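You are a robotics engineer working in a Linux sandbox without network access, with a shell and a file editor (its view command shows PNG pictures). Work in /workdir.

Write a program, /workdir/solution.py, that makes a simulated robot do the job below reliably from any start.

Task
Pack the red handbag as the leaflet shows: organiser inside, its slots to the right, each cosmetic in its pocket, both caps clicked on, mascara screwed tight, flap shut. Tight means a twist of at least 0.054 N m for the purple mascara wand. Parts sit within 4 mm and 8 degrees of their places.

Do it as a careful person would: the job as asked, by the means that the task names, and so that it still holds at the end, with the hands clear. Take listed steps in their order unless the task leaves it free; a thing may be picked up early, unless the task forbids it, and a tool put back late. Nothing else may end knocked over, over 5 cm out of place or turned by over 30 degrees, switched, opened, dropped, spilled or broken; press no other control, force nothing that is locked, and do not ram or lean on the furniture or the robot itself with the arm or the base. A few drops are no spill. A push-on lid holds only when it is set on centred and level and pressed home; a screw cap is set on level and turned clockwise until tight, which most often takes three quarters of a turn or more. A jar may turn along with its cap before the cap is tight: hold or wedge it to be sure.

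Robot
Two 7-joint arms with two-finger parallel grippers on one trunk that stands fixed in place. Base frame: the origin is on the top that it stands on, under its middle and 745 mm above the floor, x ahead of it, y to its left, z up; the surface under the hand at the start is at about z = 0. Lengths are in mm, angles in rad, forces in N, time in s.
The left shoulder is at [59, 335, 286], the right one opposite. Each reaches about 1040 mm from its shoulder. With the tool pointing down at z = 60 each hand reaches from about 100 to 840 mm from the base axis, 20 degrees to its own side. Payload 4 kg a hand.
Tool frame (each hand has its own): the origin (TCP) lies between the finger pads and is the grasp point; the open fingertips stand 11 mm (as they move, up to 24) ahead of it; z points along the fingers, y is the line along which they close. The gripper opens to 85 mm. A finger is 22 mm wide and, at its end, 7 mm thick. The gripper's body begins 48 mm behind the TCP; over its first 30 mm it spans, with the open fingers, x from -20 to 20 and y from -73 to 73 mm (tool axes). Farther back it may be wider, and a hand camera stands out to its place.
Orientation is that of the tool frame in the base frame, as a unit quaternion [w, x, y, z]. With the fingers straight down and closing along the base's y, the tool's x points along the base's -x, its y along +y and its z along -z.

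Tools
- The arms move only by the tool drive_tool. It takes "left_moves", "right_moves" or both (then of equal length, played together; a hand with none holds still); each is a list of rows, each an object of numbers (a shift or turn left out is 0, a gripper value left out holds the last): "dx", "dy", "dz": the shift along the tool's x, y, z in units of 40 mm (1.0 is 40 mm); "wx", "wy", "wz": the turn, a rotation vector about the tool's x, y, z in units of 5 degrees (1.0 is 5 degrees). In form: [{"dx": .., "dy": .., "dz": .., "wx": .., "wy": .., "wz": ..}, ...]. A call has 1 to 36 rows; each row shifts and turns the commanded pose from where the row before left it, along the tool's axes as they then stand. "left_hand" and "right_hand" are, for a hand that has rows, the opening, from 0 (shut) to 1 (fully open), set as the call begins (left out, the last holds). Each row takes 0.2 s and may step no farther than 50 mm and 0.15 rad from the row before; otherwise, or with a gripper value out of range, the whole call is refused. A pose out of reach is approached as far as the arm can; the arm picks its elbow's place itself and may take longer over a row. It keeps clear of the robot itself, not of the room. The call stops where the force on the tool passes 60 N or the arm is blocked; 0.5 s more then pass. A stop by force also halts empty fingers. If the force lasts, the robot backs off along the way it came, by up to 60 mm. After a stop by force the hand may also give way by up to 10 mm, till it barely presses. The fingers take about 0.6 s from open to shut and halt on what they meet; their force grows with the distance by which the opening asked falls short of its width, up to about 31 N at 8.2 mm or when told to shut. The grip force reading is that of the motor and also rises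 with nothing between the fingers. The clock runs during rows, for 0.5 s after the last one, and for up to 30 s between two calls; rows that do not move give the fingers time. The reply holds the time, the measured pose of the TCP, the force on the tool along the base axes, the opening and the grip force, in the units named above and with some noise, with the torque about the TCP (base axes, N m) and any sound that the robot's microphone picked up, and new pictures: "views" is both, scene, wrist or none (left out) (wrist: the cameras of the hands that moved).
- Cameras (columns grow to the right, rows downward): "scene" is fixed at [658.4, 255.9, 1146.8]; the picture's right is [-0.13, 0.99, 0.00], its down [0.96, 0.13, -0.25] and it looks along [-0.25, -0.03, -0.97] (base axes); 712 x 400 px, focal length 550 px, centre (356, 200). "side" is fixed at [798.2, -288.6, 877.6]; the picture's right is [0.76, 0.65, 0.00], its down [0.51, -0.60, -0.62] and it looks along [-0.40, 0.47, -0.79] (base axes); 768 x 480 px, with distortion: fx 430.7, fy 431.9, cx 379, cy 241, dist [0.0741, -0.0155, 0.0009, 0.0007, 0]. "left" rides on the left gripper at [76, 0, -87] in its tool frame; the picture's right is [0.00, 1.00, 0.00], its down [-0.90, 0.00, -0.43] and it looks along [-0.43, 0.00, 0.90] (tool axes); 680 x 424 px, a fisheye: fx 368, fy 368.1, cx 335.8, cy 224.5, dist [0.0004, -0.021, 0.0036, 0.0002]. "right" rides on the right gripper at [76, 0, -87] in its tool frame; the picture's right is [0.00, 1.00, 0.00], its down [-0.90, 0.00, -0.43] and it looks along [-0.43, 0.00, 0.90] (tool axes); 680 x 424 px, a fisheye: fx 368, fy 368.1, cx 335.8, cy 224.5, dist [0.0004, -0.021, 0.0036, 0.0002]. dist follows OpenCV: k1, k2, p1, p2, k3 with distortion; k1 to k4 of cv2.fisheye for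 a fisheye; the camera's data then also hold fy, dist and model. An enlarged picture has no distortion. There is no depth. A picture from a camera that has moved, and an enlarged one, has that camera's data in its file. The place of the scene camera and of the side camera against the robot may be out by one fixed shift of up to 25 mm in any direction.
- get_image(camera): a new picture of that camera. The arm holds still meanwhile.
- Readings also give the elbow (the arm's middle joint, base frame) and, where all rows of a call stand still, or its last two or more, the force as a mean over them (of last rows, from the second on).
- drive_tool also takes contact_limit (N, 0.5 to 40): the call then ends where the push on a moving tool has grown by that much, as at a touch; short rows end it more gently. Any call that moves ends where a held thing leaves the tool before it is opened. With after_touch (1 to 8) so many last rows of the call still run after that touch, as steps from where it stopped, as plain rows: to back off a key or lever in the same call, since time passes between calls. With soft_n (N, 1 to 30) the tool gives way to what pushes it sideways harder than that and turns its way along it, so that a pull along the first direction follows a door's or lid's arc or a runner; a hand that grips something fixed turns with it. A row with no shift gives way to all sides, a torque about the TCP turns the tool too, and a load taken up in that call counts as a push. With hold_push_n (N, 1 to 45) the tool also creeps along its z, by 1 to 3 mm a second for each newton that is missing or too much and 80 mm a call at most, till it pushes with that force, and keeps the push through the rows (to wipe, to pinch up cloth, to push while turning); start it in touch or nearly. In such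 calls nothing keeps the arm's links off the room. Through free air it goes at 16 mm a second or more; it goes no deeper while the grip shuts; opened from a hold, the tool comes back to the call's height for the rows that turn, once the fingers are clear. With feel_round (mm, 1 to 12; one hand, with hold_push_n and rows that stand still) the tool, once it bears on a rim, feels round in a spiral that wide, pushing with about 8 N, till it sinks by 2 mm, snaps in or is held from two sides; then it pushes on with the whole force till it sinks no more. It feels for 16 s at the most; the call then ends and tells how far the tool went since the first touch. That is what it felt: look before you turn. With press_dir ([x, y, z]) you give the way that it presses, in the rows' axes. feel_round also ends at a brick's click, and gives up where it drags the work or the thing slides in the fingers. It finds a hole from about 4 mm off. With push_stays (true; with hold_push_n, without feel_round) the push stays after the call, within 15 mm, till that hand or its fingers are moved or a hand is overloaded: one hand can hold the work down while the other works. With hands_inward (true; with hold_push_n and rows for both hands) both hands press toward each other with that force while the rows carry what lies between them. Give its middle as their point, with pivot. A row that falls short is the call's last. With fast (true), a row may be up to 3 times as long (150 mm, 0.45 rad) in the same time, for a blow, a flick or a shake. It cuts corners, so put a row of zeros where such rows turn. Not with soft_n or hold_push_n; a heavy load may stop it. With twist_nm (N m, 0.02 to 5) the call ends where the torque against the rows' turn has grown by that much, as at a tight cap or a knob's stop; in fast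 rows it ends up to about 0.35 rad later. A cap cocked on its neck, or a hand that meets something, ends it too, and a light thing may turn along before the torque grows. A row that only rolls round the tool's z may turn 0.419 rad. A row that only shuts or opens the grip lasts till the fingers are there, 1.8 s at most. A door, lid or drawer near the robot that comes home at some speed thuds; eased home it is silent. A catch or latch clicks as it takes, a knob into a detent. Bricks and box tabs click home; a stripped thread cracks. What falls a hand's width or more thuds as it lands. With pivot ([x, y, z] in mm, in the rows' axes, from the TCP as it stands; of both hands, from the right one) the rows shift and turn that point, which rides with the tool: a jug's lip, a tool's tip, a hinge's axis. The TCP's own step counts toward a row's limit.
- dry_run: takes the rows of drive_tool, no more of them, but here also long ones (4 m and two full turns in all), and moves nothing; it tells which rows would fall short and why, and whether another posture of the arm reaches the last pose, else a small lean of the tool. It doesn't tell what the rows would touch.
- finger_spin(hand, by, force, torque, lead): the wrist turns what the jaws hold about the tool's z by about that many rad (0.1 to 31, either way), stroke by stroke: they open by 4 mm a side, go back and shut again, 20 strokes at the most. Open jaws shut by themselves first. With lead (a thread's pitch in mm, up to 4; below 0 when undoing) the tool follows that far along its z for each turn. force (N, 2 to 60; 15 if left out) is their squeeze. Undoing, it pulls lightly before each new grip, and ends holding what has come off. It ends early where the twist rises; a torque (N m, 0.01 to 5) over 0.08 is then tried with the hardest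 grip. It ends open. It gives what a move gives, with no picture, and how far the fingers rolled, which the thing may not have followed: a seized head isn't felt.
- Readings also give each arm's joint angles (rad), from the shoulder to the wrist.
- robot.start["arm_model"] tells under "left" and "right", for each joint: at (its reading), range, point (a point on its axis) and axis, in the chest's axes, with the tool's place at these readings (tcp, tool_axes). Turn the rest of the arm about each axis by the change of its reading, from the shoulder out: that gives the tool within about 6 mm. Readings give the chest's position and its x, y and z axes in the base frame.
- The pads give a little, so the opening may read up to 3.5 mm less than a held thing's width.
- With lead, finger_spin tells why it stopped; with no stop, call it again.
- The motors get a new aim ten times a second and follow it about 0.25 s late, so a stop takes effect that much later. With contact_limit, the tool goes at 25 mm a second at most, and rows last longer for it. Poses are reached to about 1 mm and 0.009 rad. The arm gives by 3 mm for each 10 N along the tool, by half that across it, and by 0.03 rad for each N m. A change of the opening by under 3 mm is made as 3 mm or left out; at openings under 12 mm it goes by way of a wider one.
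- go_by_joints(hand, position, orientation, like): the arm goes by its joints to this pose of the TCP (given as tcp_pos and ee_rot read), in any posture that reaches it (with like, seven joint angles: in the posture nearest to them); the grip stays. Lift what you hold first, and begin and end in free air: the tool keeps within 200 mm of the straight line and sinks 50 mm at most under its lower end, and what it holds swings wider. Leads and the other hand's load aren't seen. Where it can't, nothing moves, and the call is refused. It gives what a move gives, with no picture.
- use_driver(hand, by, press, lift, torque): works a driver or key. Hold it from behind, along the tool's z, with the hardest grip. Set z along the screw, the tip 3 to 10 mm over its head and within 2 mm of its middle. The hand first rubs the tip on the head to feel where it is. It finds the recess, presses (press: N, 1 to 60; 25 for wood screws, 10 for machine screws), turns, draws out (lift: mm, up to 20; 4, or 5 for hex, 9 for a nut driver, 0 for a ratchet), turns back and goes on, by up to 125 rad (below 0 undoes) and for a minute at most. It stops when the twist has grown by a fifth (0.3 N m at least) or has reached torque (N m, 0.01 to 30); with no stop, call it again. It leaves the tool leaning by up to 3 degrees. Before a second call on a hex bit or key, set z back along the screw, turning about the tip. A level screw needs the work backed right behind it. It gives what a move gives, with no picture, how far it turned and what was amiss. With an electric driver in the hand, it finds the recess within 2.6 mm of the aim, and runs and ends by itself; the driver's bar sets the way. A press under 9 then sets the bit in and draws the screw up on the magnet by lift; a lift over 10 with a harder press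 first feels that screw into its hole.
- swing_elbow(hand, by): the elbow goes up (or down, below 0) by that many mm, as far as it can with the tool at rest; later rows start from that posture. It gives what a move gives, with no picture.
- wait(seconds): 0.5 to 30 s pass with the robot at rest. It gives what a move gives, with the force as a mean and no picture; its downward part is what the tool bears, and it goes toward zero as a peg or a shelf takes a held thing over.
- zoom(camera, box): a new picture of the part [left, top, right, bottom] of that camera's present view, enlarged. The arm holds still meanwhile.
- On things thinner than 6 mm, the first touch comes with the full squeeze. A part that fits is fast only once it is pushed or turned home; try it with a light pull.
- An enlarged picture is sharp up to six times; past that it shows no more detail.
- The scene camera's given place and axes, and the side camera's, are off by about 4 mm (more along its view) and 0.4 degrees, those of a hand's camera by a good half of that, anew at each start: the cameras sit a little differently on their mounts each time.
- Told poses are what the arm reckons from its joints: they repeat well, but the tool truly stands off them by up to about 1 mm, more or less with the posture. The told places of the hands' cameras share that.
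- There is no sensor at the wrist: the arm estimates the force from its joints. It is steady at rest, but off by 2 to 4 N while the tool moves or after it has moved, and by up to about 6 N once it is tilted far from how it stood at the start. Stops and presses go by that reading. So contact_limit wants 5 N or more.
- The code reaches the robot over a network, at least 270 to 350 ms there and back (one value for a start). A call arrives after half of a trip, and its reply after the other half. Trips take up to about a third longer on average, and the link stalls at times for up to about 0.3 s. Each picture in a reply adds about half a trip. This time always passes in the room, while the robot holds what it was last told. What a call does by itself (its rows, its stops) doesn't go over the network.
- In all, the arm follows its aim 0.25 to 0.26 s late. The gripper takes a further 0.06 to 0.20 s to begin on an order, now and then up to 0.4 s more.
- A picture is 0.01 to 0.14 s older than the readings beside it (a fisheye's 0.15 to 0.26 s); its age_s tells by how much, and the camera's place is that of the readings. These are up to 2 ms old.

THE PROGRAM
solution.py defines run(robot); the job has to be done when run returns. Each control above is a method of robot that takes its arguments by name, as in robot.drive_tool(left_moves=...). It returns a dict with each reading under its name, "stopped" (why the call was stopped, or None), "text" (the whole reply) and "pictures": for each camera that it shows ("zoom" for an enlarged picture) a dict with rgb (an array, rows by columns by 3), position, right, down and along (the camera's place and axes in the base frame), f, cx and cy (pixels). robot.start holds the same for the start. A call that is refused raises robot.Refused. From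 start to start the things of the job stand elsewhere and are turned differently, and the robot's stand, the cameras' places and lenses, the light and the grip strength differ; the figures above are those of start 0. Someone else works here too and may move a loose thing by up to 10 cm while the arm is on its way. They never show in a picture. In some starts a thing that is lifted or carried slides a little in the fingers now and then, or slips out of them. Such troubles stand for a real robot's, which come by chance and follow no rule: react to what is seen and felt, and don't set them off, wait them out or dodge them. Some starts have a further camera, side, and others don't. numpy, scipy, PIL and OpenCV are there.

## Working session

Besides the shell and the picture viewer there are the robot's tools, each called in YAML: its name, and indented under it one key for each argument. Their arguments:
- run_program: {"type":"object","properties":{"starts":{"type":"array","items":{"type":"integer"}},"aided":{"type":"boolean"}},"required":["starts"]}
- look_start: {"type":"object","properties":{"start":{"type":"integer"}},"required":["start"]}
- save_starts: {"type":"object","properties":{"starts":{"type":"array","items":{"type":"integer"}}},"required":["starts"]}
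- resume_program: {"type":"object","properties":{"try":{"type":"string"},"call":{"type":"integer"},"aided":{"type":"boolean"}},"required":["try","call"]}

Start 0 reads:
t: 0.0
left_tcp_pos: [432.6, 570.2, 309.4]
left_ee_rot: [0.0, 0.001, 1.0, 0.0]
left_contact_force: [0.0, 0.0, 0.0]
left_moment: [0.0, 0.0, 0.0]
left_opening: 85.2
left_gripper_force: 0.0
left_joint angles: [-0.244, 0.34, 0.475, 1.464, -0.155, 1.374, -2.414]
left_elbow: [198.2, 370.0, 681.1]
right_tcp_pos: [375.7, 12.3, 324.1]
right_ee_rot: [0.0, 0.001, 1.0, 0.0]
right_contact_force: [0.0, 0.0, 0.0]
right_moment: [0.0, 0.0, 0.0]
right_opening: 85.2
right_gripper_force: 0.1
right_joint angles: [0.822, 0.377, 0.0, 1.333, 0.0, 1.433, 2.318]
right_elbow: [169.0, -219.9, 676.9]
chest position: [0.0, -0.1, 285.8]
chest axes: [[1.0, -0.0004, 0.0], [0.0004, 1.0, 0.0], [0.0, 0.0, 1.0]]
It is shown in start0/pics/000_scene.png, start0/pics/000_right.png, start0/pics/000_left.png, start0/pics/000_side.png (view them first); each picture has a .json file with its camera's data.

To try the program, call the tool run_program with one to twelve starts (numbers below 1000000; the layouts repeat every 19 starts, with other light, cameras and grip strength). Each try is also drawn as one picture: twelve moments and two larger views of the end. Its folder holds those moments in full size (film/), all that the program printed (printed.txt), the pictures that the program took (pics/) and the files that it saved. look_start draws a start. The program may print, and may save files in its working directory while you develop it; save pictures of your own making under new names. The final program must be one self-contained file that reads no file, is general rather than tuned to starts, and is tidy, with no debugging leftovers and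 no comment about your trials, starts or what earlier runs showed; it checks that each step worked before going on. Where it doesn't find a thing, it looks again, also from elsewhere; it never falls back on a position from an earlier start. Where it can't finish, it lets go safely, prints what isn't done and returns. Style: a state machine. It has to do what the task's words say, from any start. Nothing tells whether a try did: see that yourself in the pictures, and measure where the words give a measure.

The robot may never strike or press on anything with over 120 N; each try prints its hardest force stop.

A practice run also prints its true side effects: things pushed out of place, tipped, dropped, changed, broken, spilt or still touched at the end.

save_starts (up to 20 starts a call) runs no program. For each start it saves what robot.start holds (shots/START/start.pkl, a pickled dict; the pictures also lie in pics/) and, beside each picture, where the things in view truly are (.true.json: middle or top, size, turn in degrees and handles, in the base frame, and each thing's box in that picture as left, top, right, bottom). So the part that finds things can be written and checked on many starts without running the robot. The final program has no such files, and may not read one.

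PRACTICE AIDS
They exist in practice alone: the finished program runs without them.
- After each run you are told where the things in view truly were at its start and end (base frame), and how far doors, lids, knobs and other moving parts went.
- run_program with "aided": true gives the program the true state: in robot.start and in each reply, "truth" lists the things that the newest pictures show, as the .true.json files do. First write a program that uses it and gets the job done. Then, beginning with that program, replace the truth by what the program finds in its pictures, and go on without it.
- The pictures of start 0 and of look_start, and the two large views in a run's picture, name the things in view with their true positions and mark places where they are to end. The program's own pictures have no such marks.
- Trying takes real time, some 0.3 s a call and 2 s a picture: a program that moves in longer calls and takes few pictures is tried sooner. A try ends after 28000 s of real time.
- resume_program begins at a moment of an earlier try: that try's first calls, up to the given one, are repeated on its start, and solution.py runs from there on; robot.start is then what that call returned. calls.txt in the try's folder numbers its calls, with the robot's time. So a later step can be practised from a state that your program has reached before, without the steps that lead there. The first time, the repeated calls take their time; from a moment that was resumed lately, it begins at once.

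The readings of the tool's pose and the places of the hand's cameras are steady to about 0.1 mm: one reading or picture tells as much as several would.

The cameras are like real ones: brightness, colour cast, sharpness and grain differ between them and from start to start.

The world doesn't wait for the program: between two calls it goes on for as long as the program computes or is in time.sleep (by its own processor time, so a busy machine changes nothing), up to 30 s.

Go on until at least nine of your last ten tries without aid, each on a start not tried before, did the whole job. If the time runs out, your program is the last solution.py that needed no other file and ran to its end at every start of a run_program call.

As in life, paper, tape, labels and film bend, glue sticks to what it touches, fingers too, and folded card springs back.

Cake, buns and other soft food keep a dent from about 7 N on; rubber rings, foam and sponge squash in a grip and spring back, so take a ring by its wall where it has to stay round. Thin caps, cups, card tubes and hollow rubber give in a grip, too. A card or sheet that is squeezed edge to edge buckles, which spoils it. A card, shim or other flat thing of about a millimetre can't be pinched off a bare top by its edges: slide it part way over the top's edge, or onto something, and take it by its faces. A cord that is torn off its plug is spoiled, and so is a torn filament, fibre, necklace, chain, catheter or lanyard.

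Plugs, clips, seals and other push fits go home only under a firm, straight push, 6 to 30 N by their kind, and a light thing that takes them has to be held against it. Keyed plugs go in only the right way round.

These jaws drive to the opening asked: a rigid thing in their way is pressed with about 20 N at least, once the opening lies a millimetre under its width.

```bash
cd /workdir; ls -laR . | head -50; cat start0/pics/*.json; nproc; free -g; python3 -c "import cv2, scipy, numpy, sys; print(cv2.__version__, scipy.__version__, numpy.__version__, sys.version)"
```

```text
.:
total 16
drwxr-xr-x  4 agent agent 4096 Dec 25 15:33 .
drwxr-xr-x 22 root  root  4096 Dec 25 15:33 ..
drwxr-xr-x  2 agent agent 4096 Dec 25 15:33 pics
drwxr-xr-x  3 agent agent 4096 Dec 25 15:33 start0

./pics:
total 8
drwxr-xr-x 2 agent agent 4096 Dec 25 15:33 .
drwxr-xr-x 4 agent agent 4096 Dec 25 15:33 ..

./start0:
total 12
drwxr-xr-x 3 agent agent 4096 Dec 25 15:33 .
drwxr-xr-x 4 agent agent 4096 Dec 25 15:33 ..
drwxr-xr-x 2 agent agent 4096 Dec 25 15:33 pics

./start0/pics:
total 1676
drwxr-xr-x 2 agent agent   4096 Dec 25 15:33 .
drwxr-xr-x 3 agent agent   4096 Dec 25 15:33 ..
-rw-r--r-- 1 agent agent    268 Jan  1  1970 000_left.json
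-rw-r--r-- 1 agent agent 345843 Jan  1  1970 000_left.png
-rw-r--r-- 1 agent agent    266 Jan  1  1970 000_right.json
-rw-r--r-- 1 agent agent 436378 Jan  1  1970 000_right.png
-rw-r--r-- 1 agent agent    195 Jan  1  1970 000_scene.json
-rw-r--r-- 1 agent agent 396941 Jan  1  1970 000_scene.png
-rw-r--r-- 1 agent agent    273 Jan  1  1970 000_side.json
-rw-r--r-- 1 agent agent 507606 Jan  1  1970 000_side.png
{"position": [356.6, 569.7, 396.9], "right": [0.0027, 1.0, 0.0003], "down": [0.9033, -0.0025, 0.4292], "along": [0.4292, -0.0009, -0.9033], "f": 368.0, "cx": 335.8, "cy": 224.5, "fy": 368.1, "dist": [0.0004, -0.021, 0.0036, 0.0002], "model": "fisheye", "age_s": 0.209}{"position": [299.6, 13.0, 411.4], "right": [0.0021, 1.0, 0.0005], "down": [0.9033, -0.0021, 0.4291], "along": [0.4291, -0.0004, -0.9033], "f": 368.0, "cx": 335.8, "cy": 224.5, "fy": 368.1, "dist": [0.0004, -0.021, 0.0036, 0.0002], "model": "fisheye", "age_s": 0.21}{"position": [658.4, 255.9, 1146.8], "right": [-0.1337, 0.991, 0.0], "down": [0.9599, 0.1295, -0.2485], "along": [-0.2463, -0.0332, -0.9686], "f": 549.5, "cx": 356.0, "cy": 200.0, "age_s": 0.069}{"position": [798.2, -288.6, 877.6], "right": [0.7586, 0.6516, 0.0], "down": [0.5116, -0.5956, -0.6193], "along": [-0.4035, 0.4698, -0.7852], "f": 430.7, "cx": 379.0, "cy": 241.0, "fy": 431.9, "dist": [0.0741, -0.0155, 0.0009, 0.0007, 0], "model": "radial", "age_s": 0.094}2
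               total        used        free      shared  buff/cache   available
Mem:               3           0           3           0           0           3
Swap:              0           0           0
4.12.0 1.16.1 2.3.5 3.13.15 (main, Aug  5 2026, 12:25:43) [GCC 15.3.0]
```

View /workdir/start0/pics/000_scene.png

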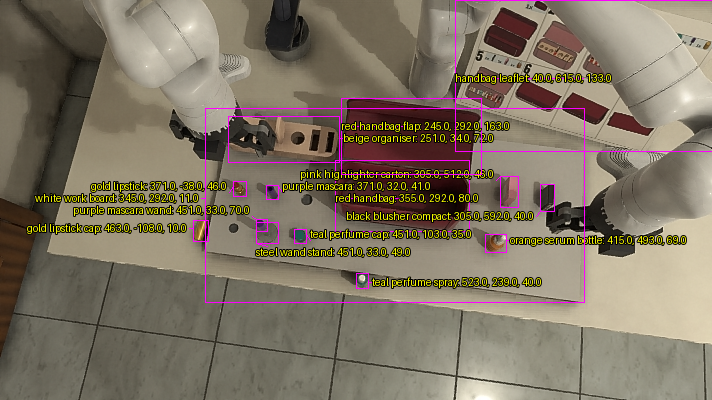

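View /workdir/start0/pics/000_right.png

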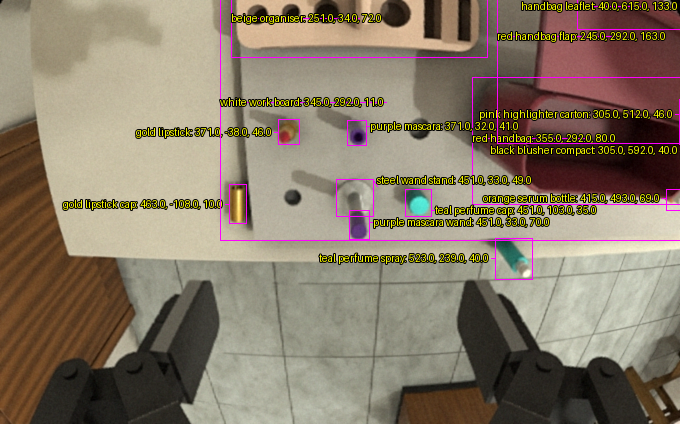

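View /workdir/start0/pics/000_left.png

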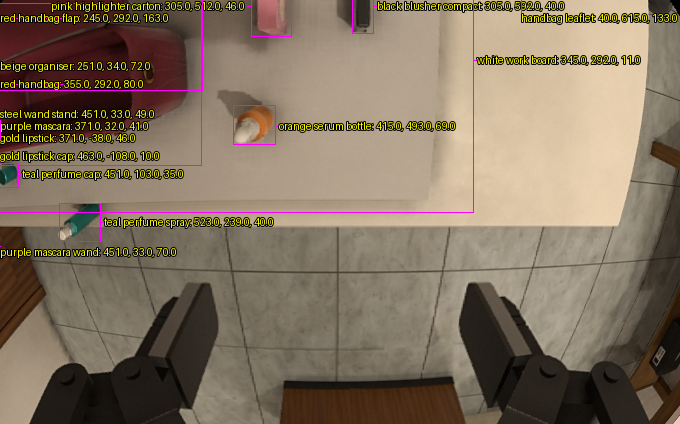

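View /workdir/start0/pics/000_side.png

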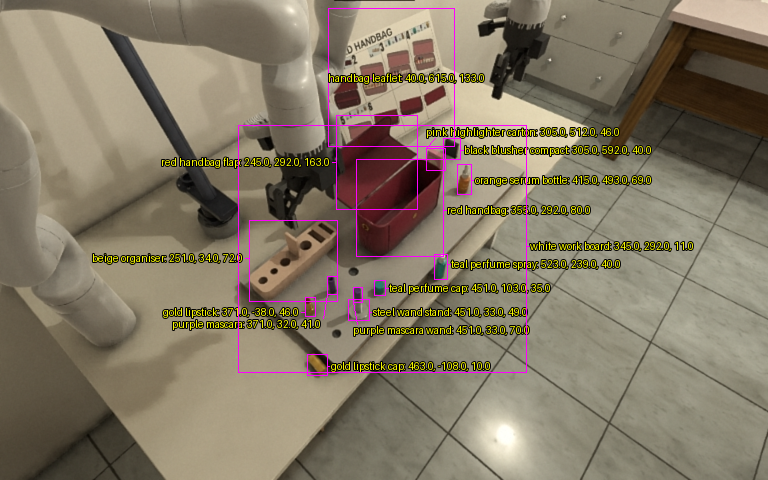

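save_starts:
  starts: [0,1,2,3,4,5,6,7,8,9,10,11,12,13,14,15,16,17,18]

```text
shots/0: start.pkl, pics/000_scene.true.json, pics/000_right.true.json, pics/000_left.true.json, pics/000_side.true.json
shots/1: start.pkl, pics/000_scene.true.json, pics/000_right.true.json, pics/000_left.true.json, pics/000_side.true.json
shots/2: start.pkl, pics/000_scene.true.json, pics/000_right.true.json, pics/000_left.true.json, pics/000_side.true.json
shots/3: start.pkl, pics/000_scene.true.json, pics/000_right.true.json, pics/000_left.true.json, pics/000_side.true.json
shots/4: start.pkl, pics/000_scene.true.json, pics/000_right.true.json, pics/000_left.true.json, pics/000_side.true.json
shots/5: start.pkl, pics/000_scene.true.json, pics/000_right.true.json, pics/000_left.true.json, pics/000_side.true.json
shots/6: start.pkl, pics/000_scene.true.json, pics/000_right.true.json, pics/000_left.true.json, pics/000_side.true.json
shots/7: start.pkl, pics/000_scene.true.json, pics/000_right.true.json, pics/000_left.true.json, pics/000_side.true.json
shots/8: start.pkl, pics/000_scene.true.json, pics/000_right.true.json, pics/000_left.true.json, pics/000_side.true.json
shots/9: start.pkl, pics/000_scene.true.json, pics/000_right.true.json, pics/000_left.true.json, pics/000_side.true.json
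shots/10: start.pkl, pics/000_scene.true.json, pics/000_right.true.json, pics/000_left.true.json, pics/000_side.true.json
shots/11: start.pkl, pics/000_scene.true.json, pics/000_right.true.json, pics/000_left.true.json, pics/000_side.true.json
shots/12: start.pkl, pics/000_scene.true.json, pics/000_right.true.json, pics/000_left.true.json, pics/000_side.true.json
shots/13: start.pkl, pics/000_scene.true.json, pics/000_right.true.json, pics/000_left.true.json, pics/000_side.true.json
shots/14: start.pkl, pics/000_scene.true.json, pics/000_right.true.json, pics/000_left.true.json, pics/000_side.true.json
shots/15: start.pkl, pics/000_scene.true.json, pics/000_right.true.json, pics/000_left.true.json, pics/000_side.true.json
shots/16: start.pkl, pics/000_scene.true.json, pics/000_right.true.json, pics/000_left.true.json, pics/000_side.true.json
shots/17: start.pkl, pics/000_scene.true.json, pics/000_right.true.json, pics/000_left.true.json, pics/000_side.true.json
shots/18: start.pkl, pics/000_scene.true.json, pics/000_right.true.json, pics/000_left.true.json, pics/000_side.true.json
```

```bash
cd /workdir; ls shots/0 shots/0/pics; cat shots/0/pics/000_scene.true.json; echo; python3 -c "
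import pickle
d=pickle.load(open('shots/0/start.pkl','rb'))
for k,v in d.items():
    if k=='pictures':
        for c,p in v.items(): print(c,{a:(b if a!='rgb' else b.shape) for a,b in p.items()})
    else: print(k,repr(v))
"
```

```text
shots/0:
pics
start.pkl

shots/0/pics:
000_left.json
000_left.png
000_left.true.json
000_right.json
000_right.png
000_right.true.json
000_scene.json
000_scene.png
000_scene.true.json
000_side.json
000_side.png
000_side.true.json
{"time_s": 0.0, "things": [{"name": "red handbag", "centre": [355.0, 292.0, 80.0], "size": [250.0, 90.0, 115.0], "yaw": 90.0, "tilt": 0, "foot_top_z": [22.0, 137.0], "box": [335, 160, 469, 231]}, {"name": "beige organiser", "centre": [251.0, 34.0, 72.0], "size": [232.0, 66.0, 100.0], "yaw": 90.0, "tilt": 0, "foot_top_z": [22.0, 122.0], "box": [228, 116, 339, 162]}, {"name": "gold lipstick", "centre": [371.0, -38.0, 46.0], "size": [19.0, 19.0, 71.0], "yaw": 90.0, "tilt": 0, "foot_top_z": [10.0, 81.0], "box": [233, 181, 246, 196]}, {"name": "purple mascara", "centre": [371.0, 32.0, 41.0], "size": [16.0, 16.0, 62.0], "yaw": 90.0, "tilt": 0, "foot_top_z": [10.0, 72.0], "box": [266, 185, 278, 199]}, {"name": "teal perfume spray", "centre": [523.0, 239.0, 40.0], "size": [23.0, 23.0, 80.0], "yaw": 43.0, "tilt": 0, "foot_top_z": [0.0, 80.0], "box": [356, 273, 368, 288]}, {"name": "orange serum bottle", "centre": [415.0, 493.0, 69.0], "size": [28.0, 28.0, 93.0], "yaw": 90.0, "tilt": 0, "foot_top_z": [22.0, 115.0], "box": [485, 234, 506, 252]}, {"name": "pink highlighter carton", "centre": [305.0, 512.0, 46.0], "size": [16.0, 46.0, 72.0], "yaw": 90.0, "tilt": 0, "foot_top_z": [10.0, 82.0], "box": [500, 176, 518, 207]}, {"name": "black blusher compact", "centre": [305.0, 592.0, 40.0], "size": [12.0, 44.0, 60.0], "yaw": 90.0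, "tilt": 0, "foot_top_z": [10.0, 70.0], "box": [540, 184, 554, 211]}, {"name": "gold lipstick cap", "centre": [463.0, -108.0, 10.0], "size": [19.0, 19.0, 42.0], "yaw": 120.0, "tilt": 90, "foot_top_z": [0.0, 19.0], "box": [193, 220, 208, 241]}, {"name": "purple mascara wand", "centre": [451.0, 33.0, 70.0], "size": [16.0, 16.0, 83.0], "yaw": 90.0, "tilt": 0, "foot_top_z": [28.0, 111.0], "box": [256, 219, 267, 231]}, {"name": "teal perfume cap", "centre": [451.0, 103.0, 35.0], "size": [23.0, 23.0, 26.0], "yaw": 90.0, "tilt": 0, "foot_top_z": [22.0, 48.0], "box": [294, 229, 306, 243]}, {"name": "steel wand stand", "centre": [451.0, 33.0, 49.0], "size": [44.0, 44.0, 54.0], "yaw": 90.0, "tilt": 0, "foot_top_z": [22.0, 76.0], "box": [256, 222, 278, 243]}, {"name": "red handbag flap", "centre": [245.0, 292.0, 163.0], "handles": [[217.0, 292.0, 216.0]], "moves": "turns", "axis": [0.0, -1.0, 0.0], "pivot": [309.0, 292.0, 140.0], "now": 172.0, "shut_open": [0.0, 172.0], "box": [341, 98, 481, 174]}, {"name": "white work board", "centre": [345.0, 292.0, 11.0], "size": [760.0, 320.0, 22.0], "yaw": 90.0, "tilt": 0, "foot_top_z": [0.0, 22.0], "box": [205, 108, 584, 302]}, {"name": "handbag leaflet", "centre": [40.0, 615.0, 133.0], "size": [420.0, 193.0, 265.0], "yaw": 81.0, "tilt": 0, "foot_top_z": [0.0, 265.0], "box": [455, 0, 712, 151]}]}
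stopped None
text 't: 0.0\nleft_tcp_pos: [432.6, 570.2, 309.4]\nleft_ee_rot: [0.0, 0.001, 1.0, 0.0]\nleft_contact_force: [0.0, 0.0, 0.0]\nleft_moment: [0.0, 0.0, 0.0]\nleft_opening: 85.2\nleft_gripper_force: 0.0\nleft_joint angles: [-0.244, 0.34, 0.475, 1.464, -0.155, 1.374, -2.414]\nleft_elbow: [198.2, 370.0, 681.1]\nright_tcp_pos: [375.7, 12.3, 324.1]\nright_ee_rot: [0.0, 0.001, 1.0, 0.0]\nright_contact_force: [0.0, 0.0, 0.0]\nright_moment: [0.0, 0.0, 0.0]\nright_opening: 85.2\nright_gripper_force: 0.1\nright_joint angles: [0.822, 0.377, 0.0, 1.333, 0.0, 1.433, 2.318]\nright_elbow: [169.0, -219.9, 676.9]\nchest position: [0.0, -0.1, 285.8]\nchest axes: [[1.0, -0.0004, 0.0], [0.0004, 1.0, 0.0], [0.0, 0.0, 1.0]]'
t 0.0
left_tcp_pos [432.6, 570.2, 309.4]
left_ee_rot [0.0, 0.001, 1.0, 0.0]
left_contact_force [0.0, 0.0, 0.0]
left_moment [0.0, 0.0, 0.0]
left_opening 85.2
left_gripper_force 0.0
left_joint angles [-0.244, 0.34, 0.475, 1.464, -0.155, 1.374, -2.414]
left_elbow [198.2, 370.0, 681.1]
right_tcp_pos [375.7, 12.3, 324.1]
right_ee_rot [0.0, 0.001, 1.0, 0.0]
right_contact_force [0.0, 0.0, 0.0]
right_moment [0.0, 0.0, 0.0]
right_opening 85.2
right_gripper_force 0.1
right_joint angles [0.822, 0.377, 0.0, 1.333, 0.0, 1.433, 2.318]
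right_elbow [169.0, -219.9, 676.9]
chest position [0.0, -0.1, 285.8]
chest axes [[1.0, -0.0004, 0.0], [0.0004, 1.0, 0.0], [0.0, 0.0, 1.0]]
scene {'position': array([ 658.4,  255.9, 1146.8]), 'right': array([-0.1337,  0.991 ,  0.    ]), 'down': array([ 0.9599,  0.1295, -0.2485]), 'along': array([-0.2463, -0.0332, -0.9686]), 'f': 549.5, 'cx': 356.0, 'cy': 200.0, 'age_s': 0.069, 'rgb': (400, 712, 3)}
right {'position': array([299.6,  13. , 411.4]), 'right': array([2.1e-03, 1.0e+00, 5.0e-04]), 'down': array([ 0.9033, -0.0021,  0.4291]), 'along': array([ 4.291e-01, -4.000e-04, -9.033e-01]), 'f': 368.0, 'cx': 335.8, 'cy': 224.5, 'fy': 368.1, 'dist': array([ 0.0004, -0.021 ,  0.0036,  0.0002]), 'model': 'fisheye', 'age_s': 0.21, 'rgb': (424, 680, 3)}
left {'position': array([356.6, 569.7, 396.9]), 'right': array([2.7e-03, 1.0e+00, 3.0e-04]), 'down': array([ 0.9033, -0.0025,  0.4292]), 'along': array([ 4.292e-01, -9.000e-04, -9.033e-01]), 'f': 368.0, 'cx': 335.8, 'cy': 224.5, 'fy': 368.1, 'dist': array([ 0.0004, -0.021 ,  0.0036,  0.0002]), 'model': 'fisheye', 'age_s': 0.209, 'rgb': (424, 680, 3)}
side {'position': array([ 798.2, -288.6,  877.6]), 'right': array([0.7586, 0.6516, 0.    ]), 'down': array([ 0.5116, -0.5956, -0.6193]), 'along': array([-0.4035,  0.4698, -0.7852]), 'f': 430.7, 'cx': 379.0, 'cy': 241.0, 'fy': 431.9, 'dist': array([ 0.0741, -0.0155,  0.0009,  0.0007,  0.    ]), 'model': 'radial', 'age_s': 0.094, 'rgb': (480, 768, 3)}
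arm_model {'left': {'at': [-0.24382, 0.34086, 0.4749, 1.46451, -0.15603, 1.37392, -2.41466], 'range': [[-3.05433, 3.05433], [-2.19911, 2.19911], [-3.05433, 3.05433], [0.03491, 2.53073], [-3.05433, 3.05433], [-2.04204, 2.04204], [-3.05433, 3.05433]], 'point': [[60.0, 330.0, -128.3], [58.7, 335.2, 0.0], [125.4, 358.4, 198.3], [197.7, 370.5, 395.6], [354.6, 501.4, 353.9], [432.4, 570.2, 333.2], [432.5, 570.2, 165.7]], 'axis': [[0.0, 0.0, -1.0], [-0.2415, 0.9704, 0.0], [0.3244, 0.0807, 0.9425], [-0.633, 0.7589, 0.1529], [0.7334, 0.6511, -0.1956], [-0.6639, 0.7479, 0.0004], [-0.0002, 0.0004, -1.0]], 'slides': [False, False, False, False, False, False, False], 'tcp': [432.4, 570.2, 23.7], 'tool_axes': [[-1.0, 0.001, 0.0002], [0.001, 1.0, 0.0004], [-0.0002, 0.0004, -1.0]]}, 'right': {'at': [0.82275, 0.37629, 0.00017, 1.33273, -0.00017, 1.43274, 2.31832], 'range': [[-3.05433, 3.05433], [-2.19911, 2.19911], [-3.05433, 3.05433], [0.03491, 2.53073], [-3.05433, 3.05433], [-2.04204, 2.04204], [-3.05433, 3.05433]], 'point': [[60.0, -330.0, -128.3], [63.9, -333.7, 0.0], [121.2, -281.3, 195.7], [169.1, -220.3, 391.4], [304.9, -64.7, 362.6], [376.2, 12.3, 348.1], [376.0, 12.4, 180.6]], 'axis': [[0.0, 0.0, 1.0], [-0.733, 0.6803, 0.0], [-0.25, -0.2694, -0.93], [-0.7329, 0.6803, 0.0], [-0.6738, -0.7259, 0.1377], [-0.7329, 0.6804, 0.0002], [0.0003, 0.0, 1.0]], 'slides': [False, False, False, False, False, False, False], 'tcp': [375.9, 12.4, 38.6], 'tool_axes': [[-1.0, 0.0007, 0.0003], [0.0007, 1.0, 0.0], [-0.0003, 0.0, -1.0]]}}
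```

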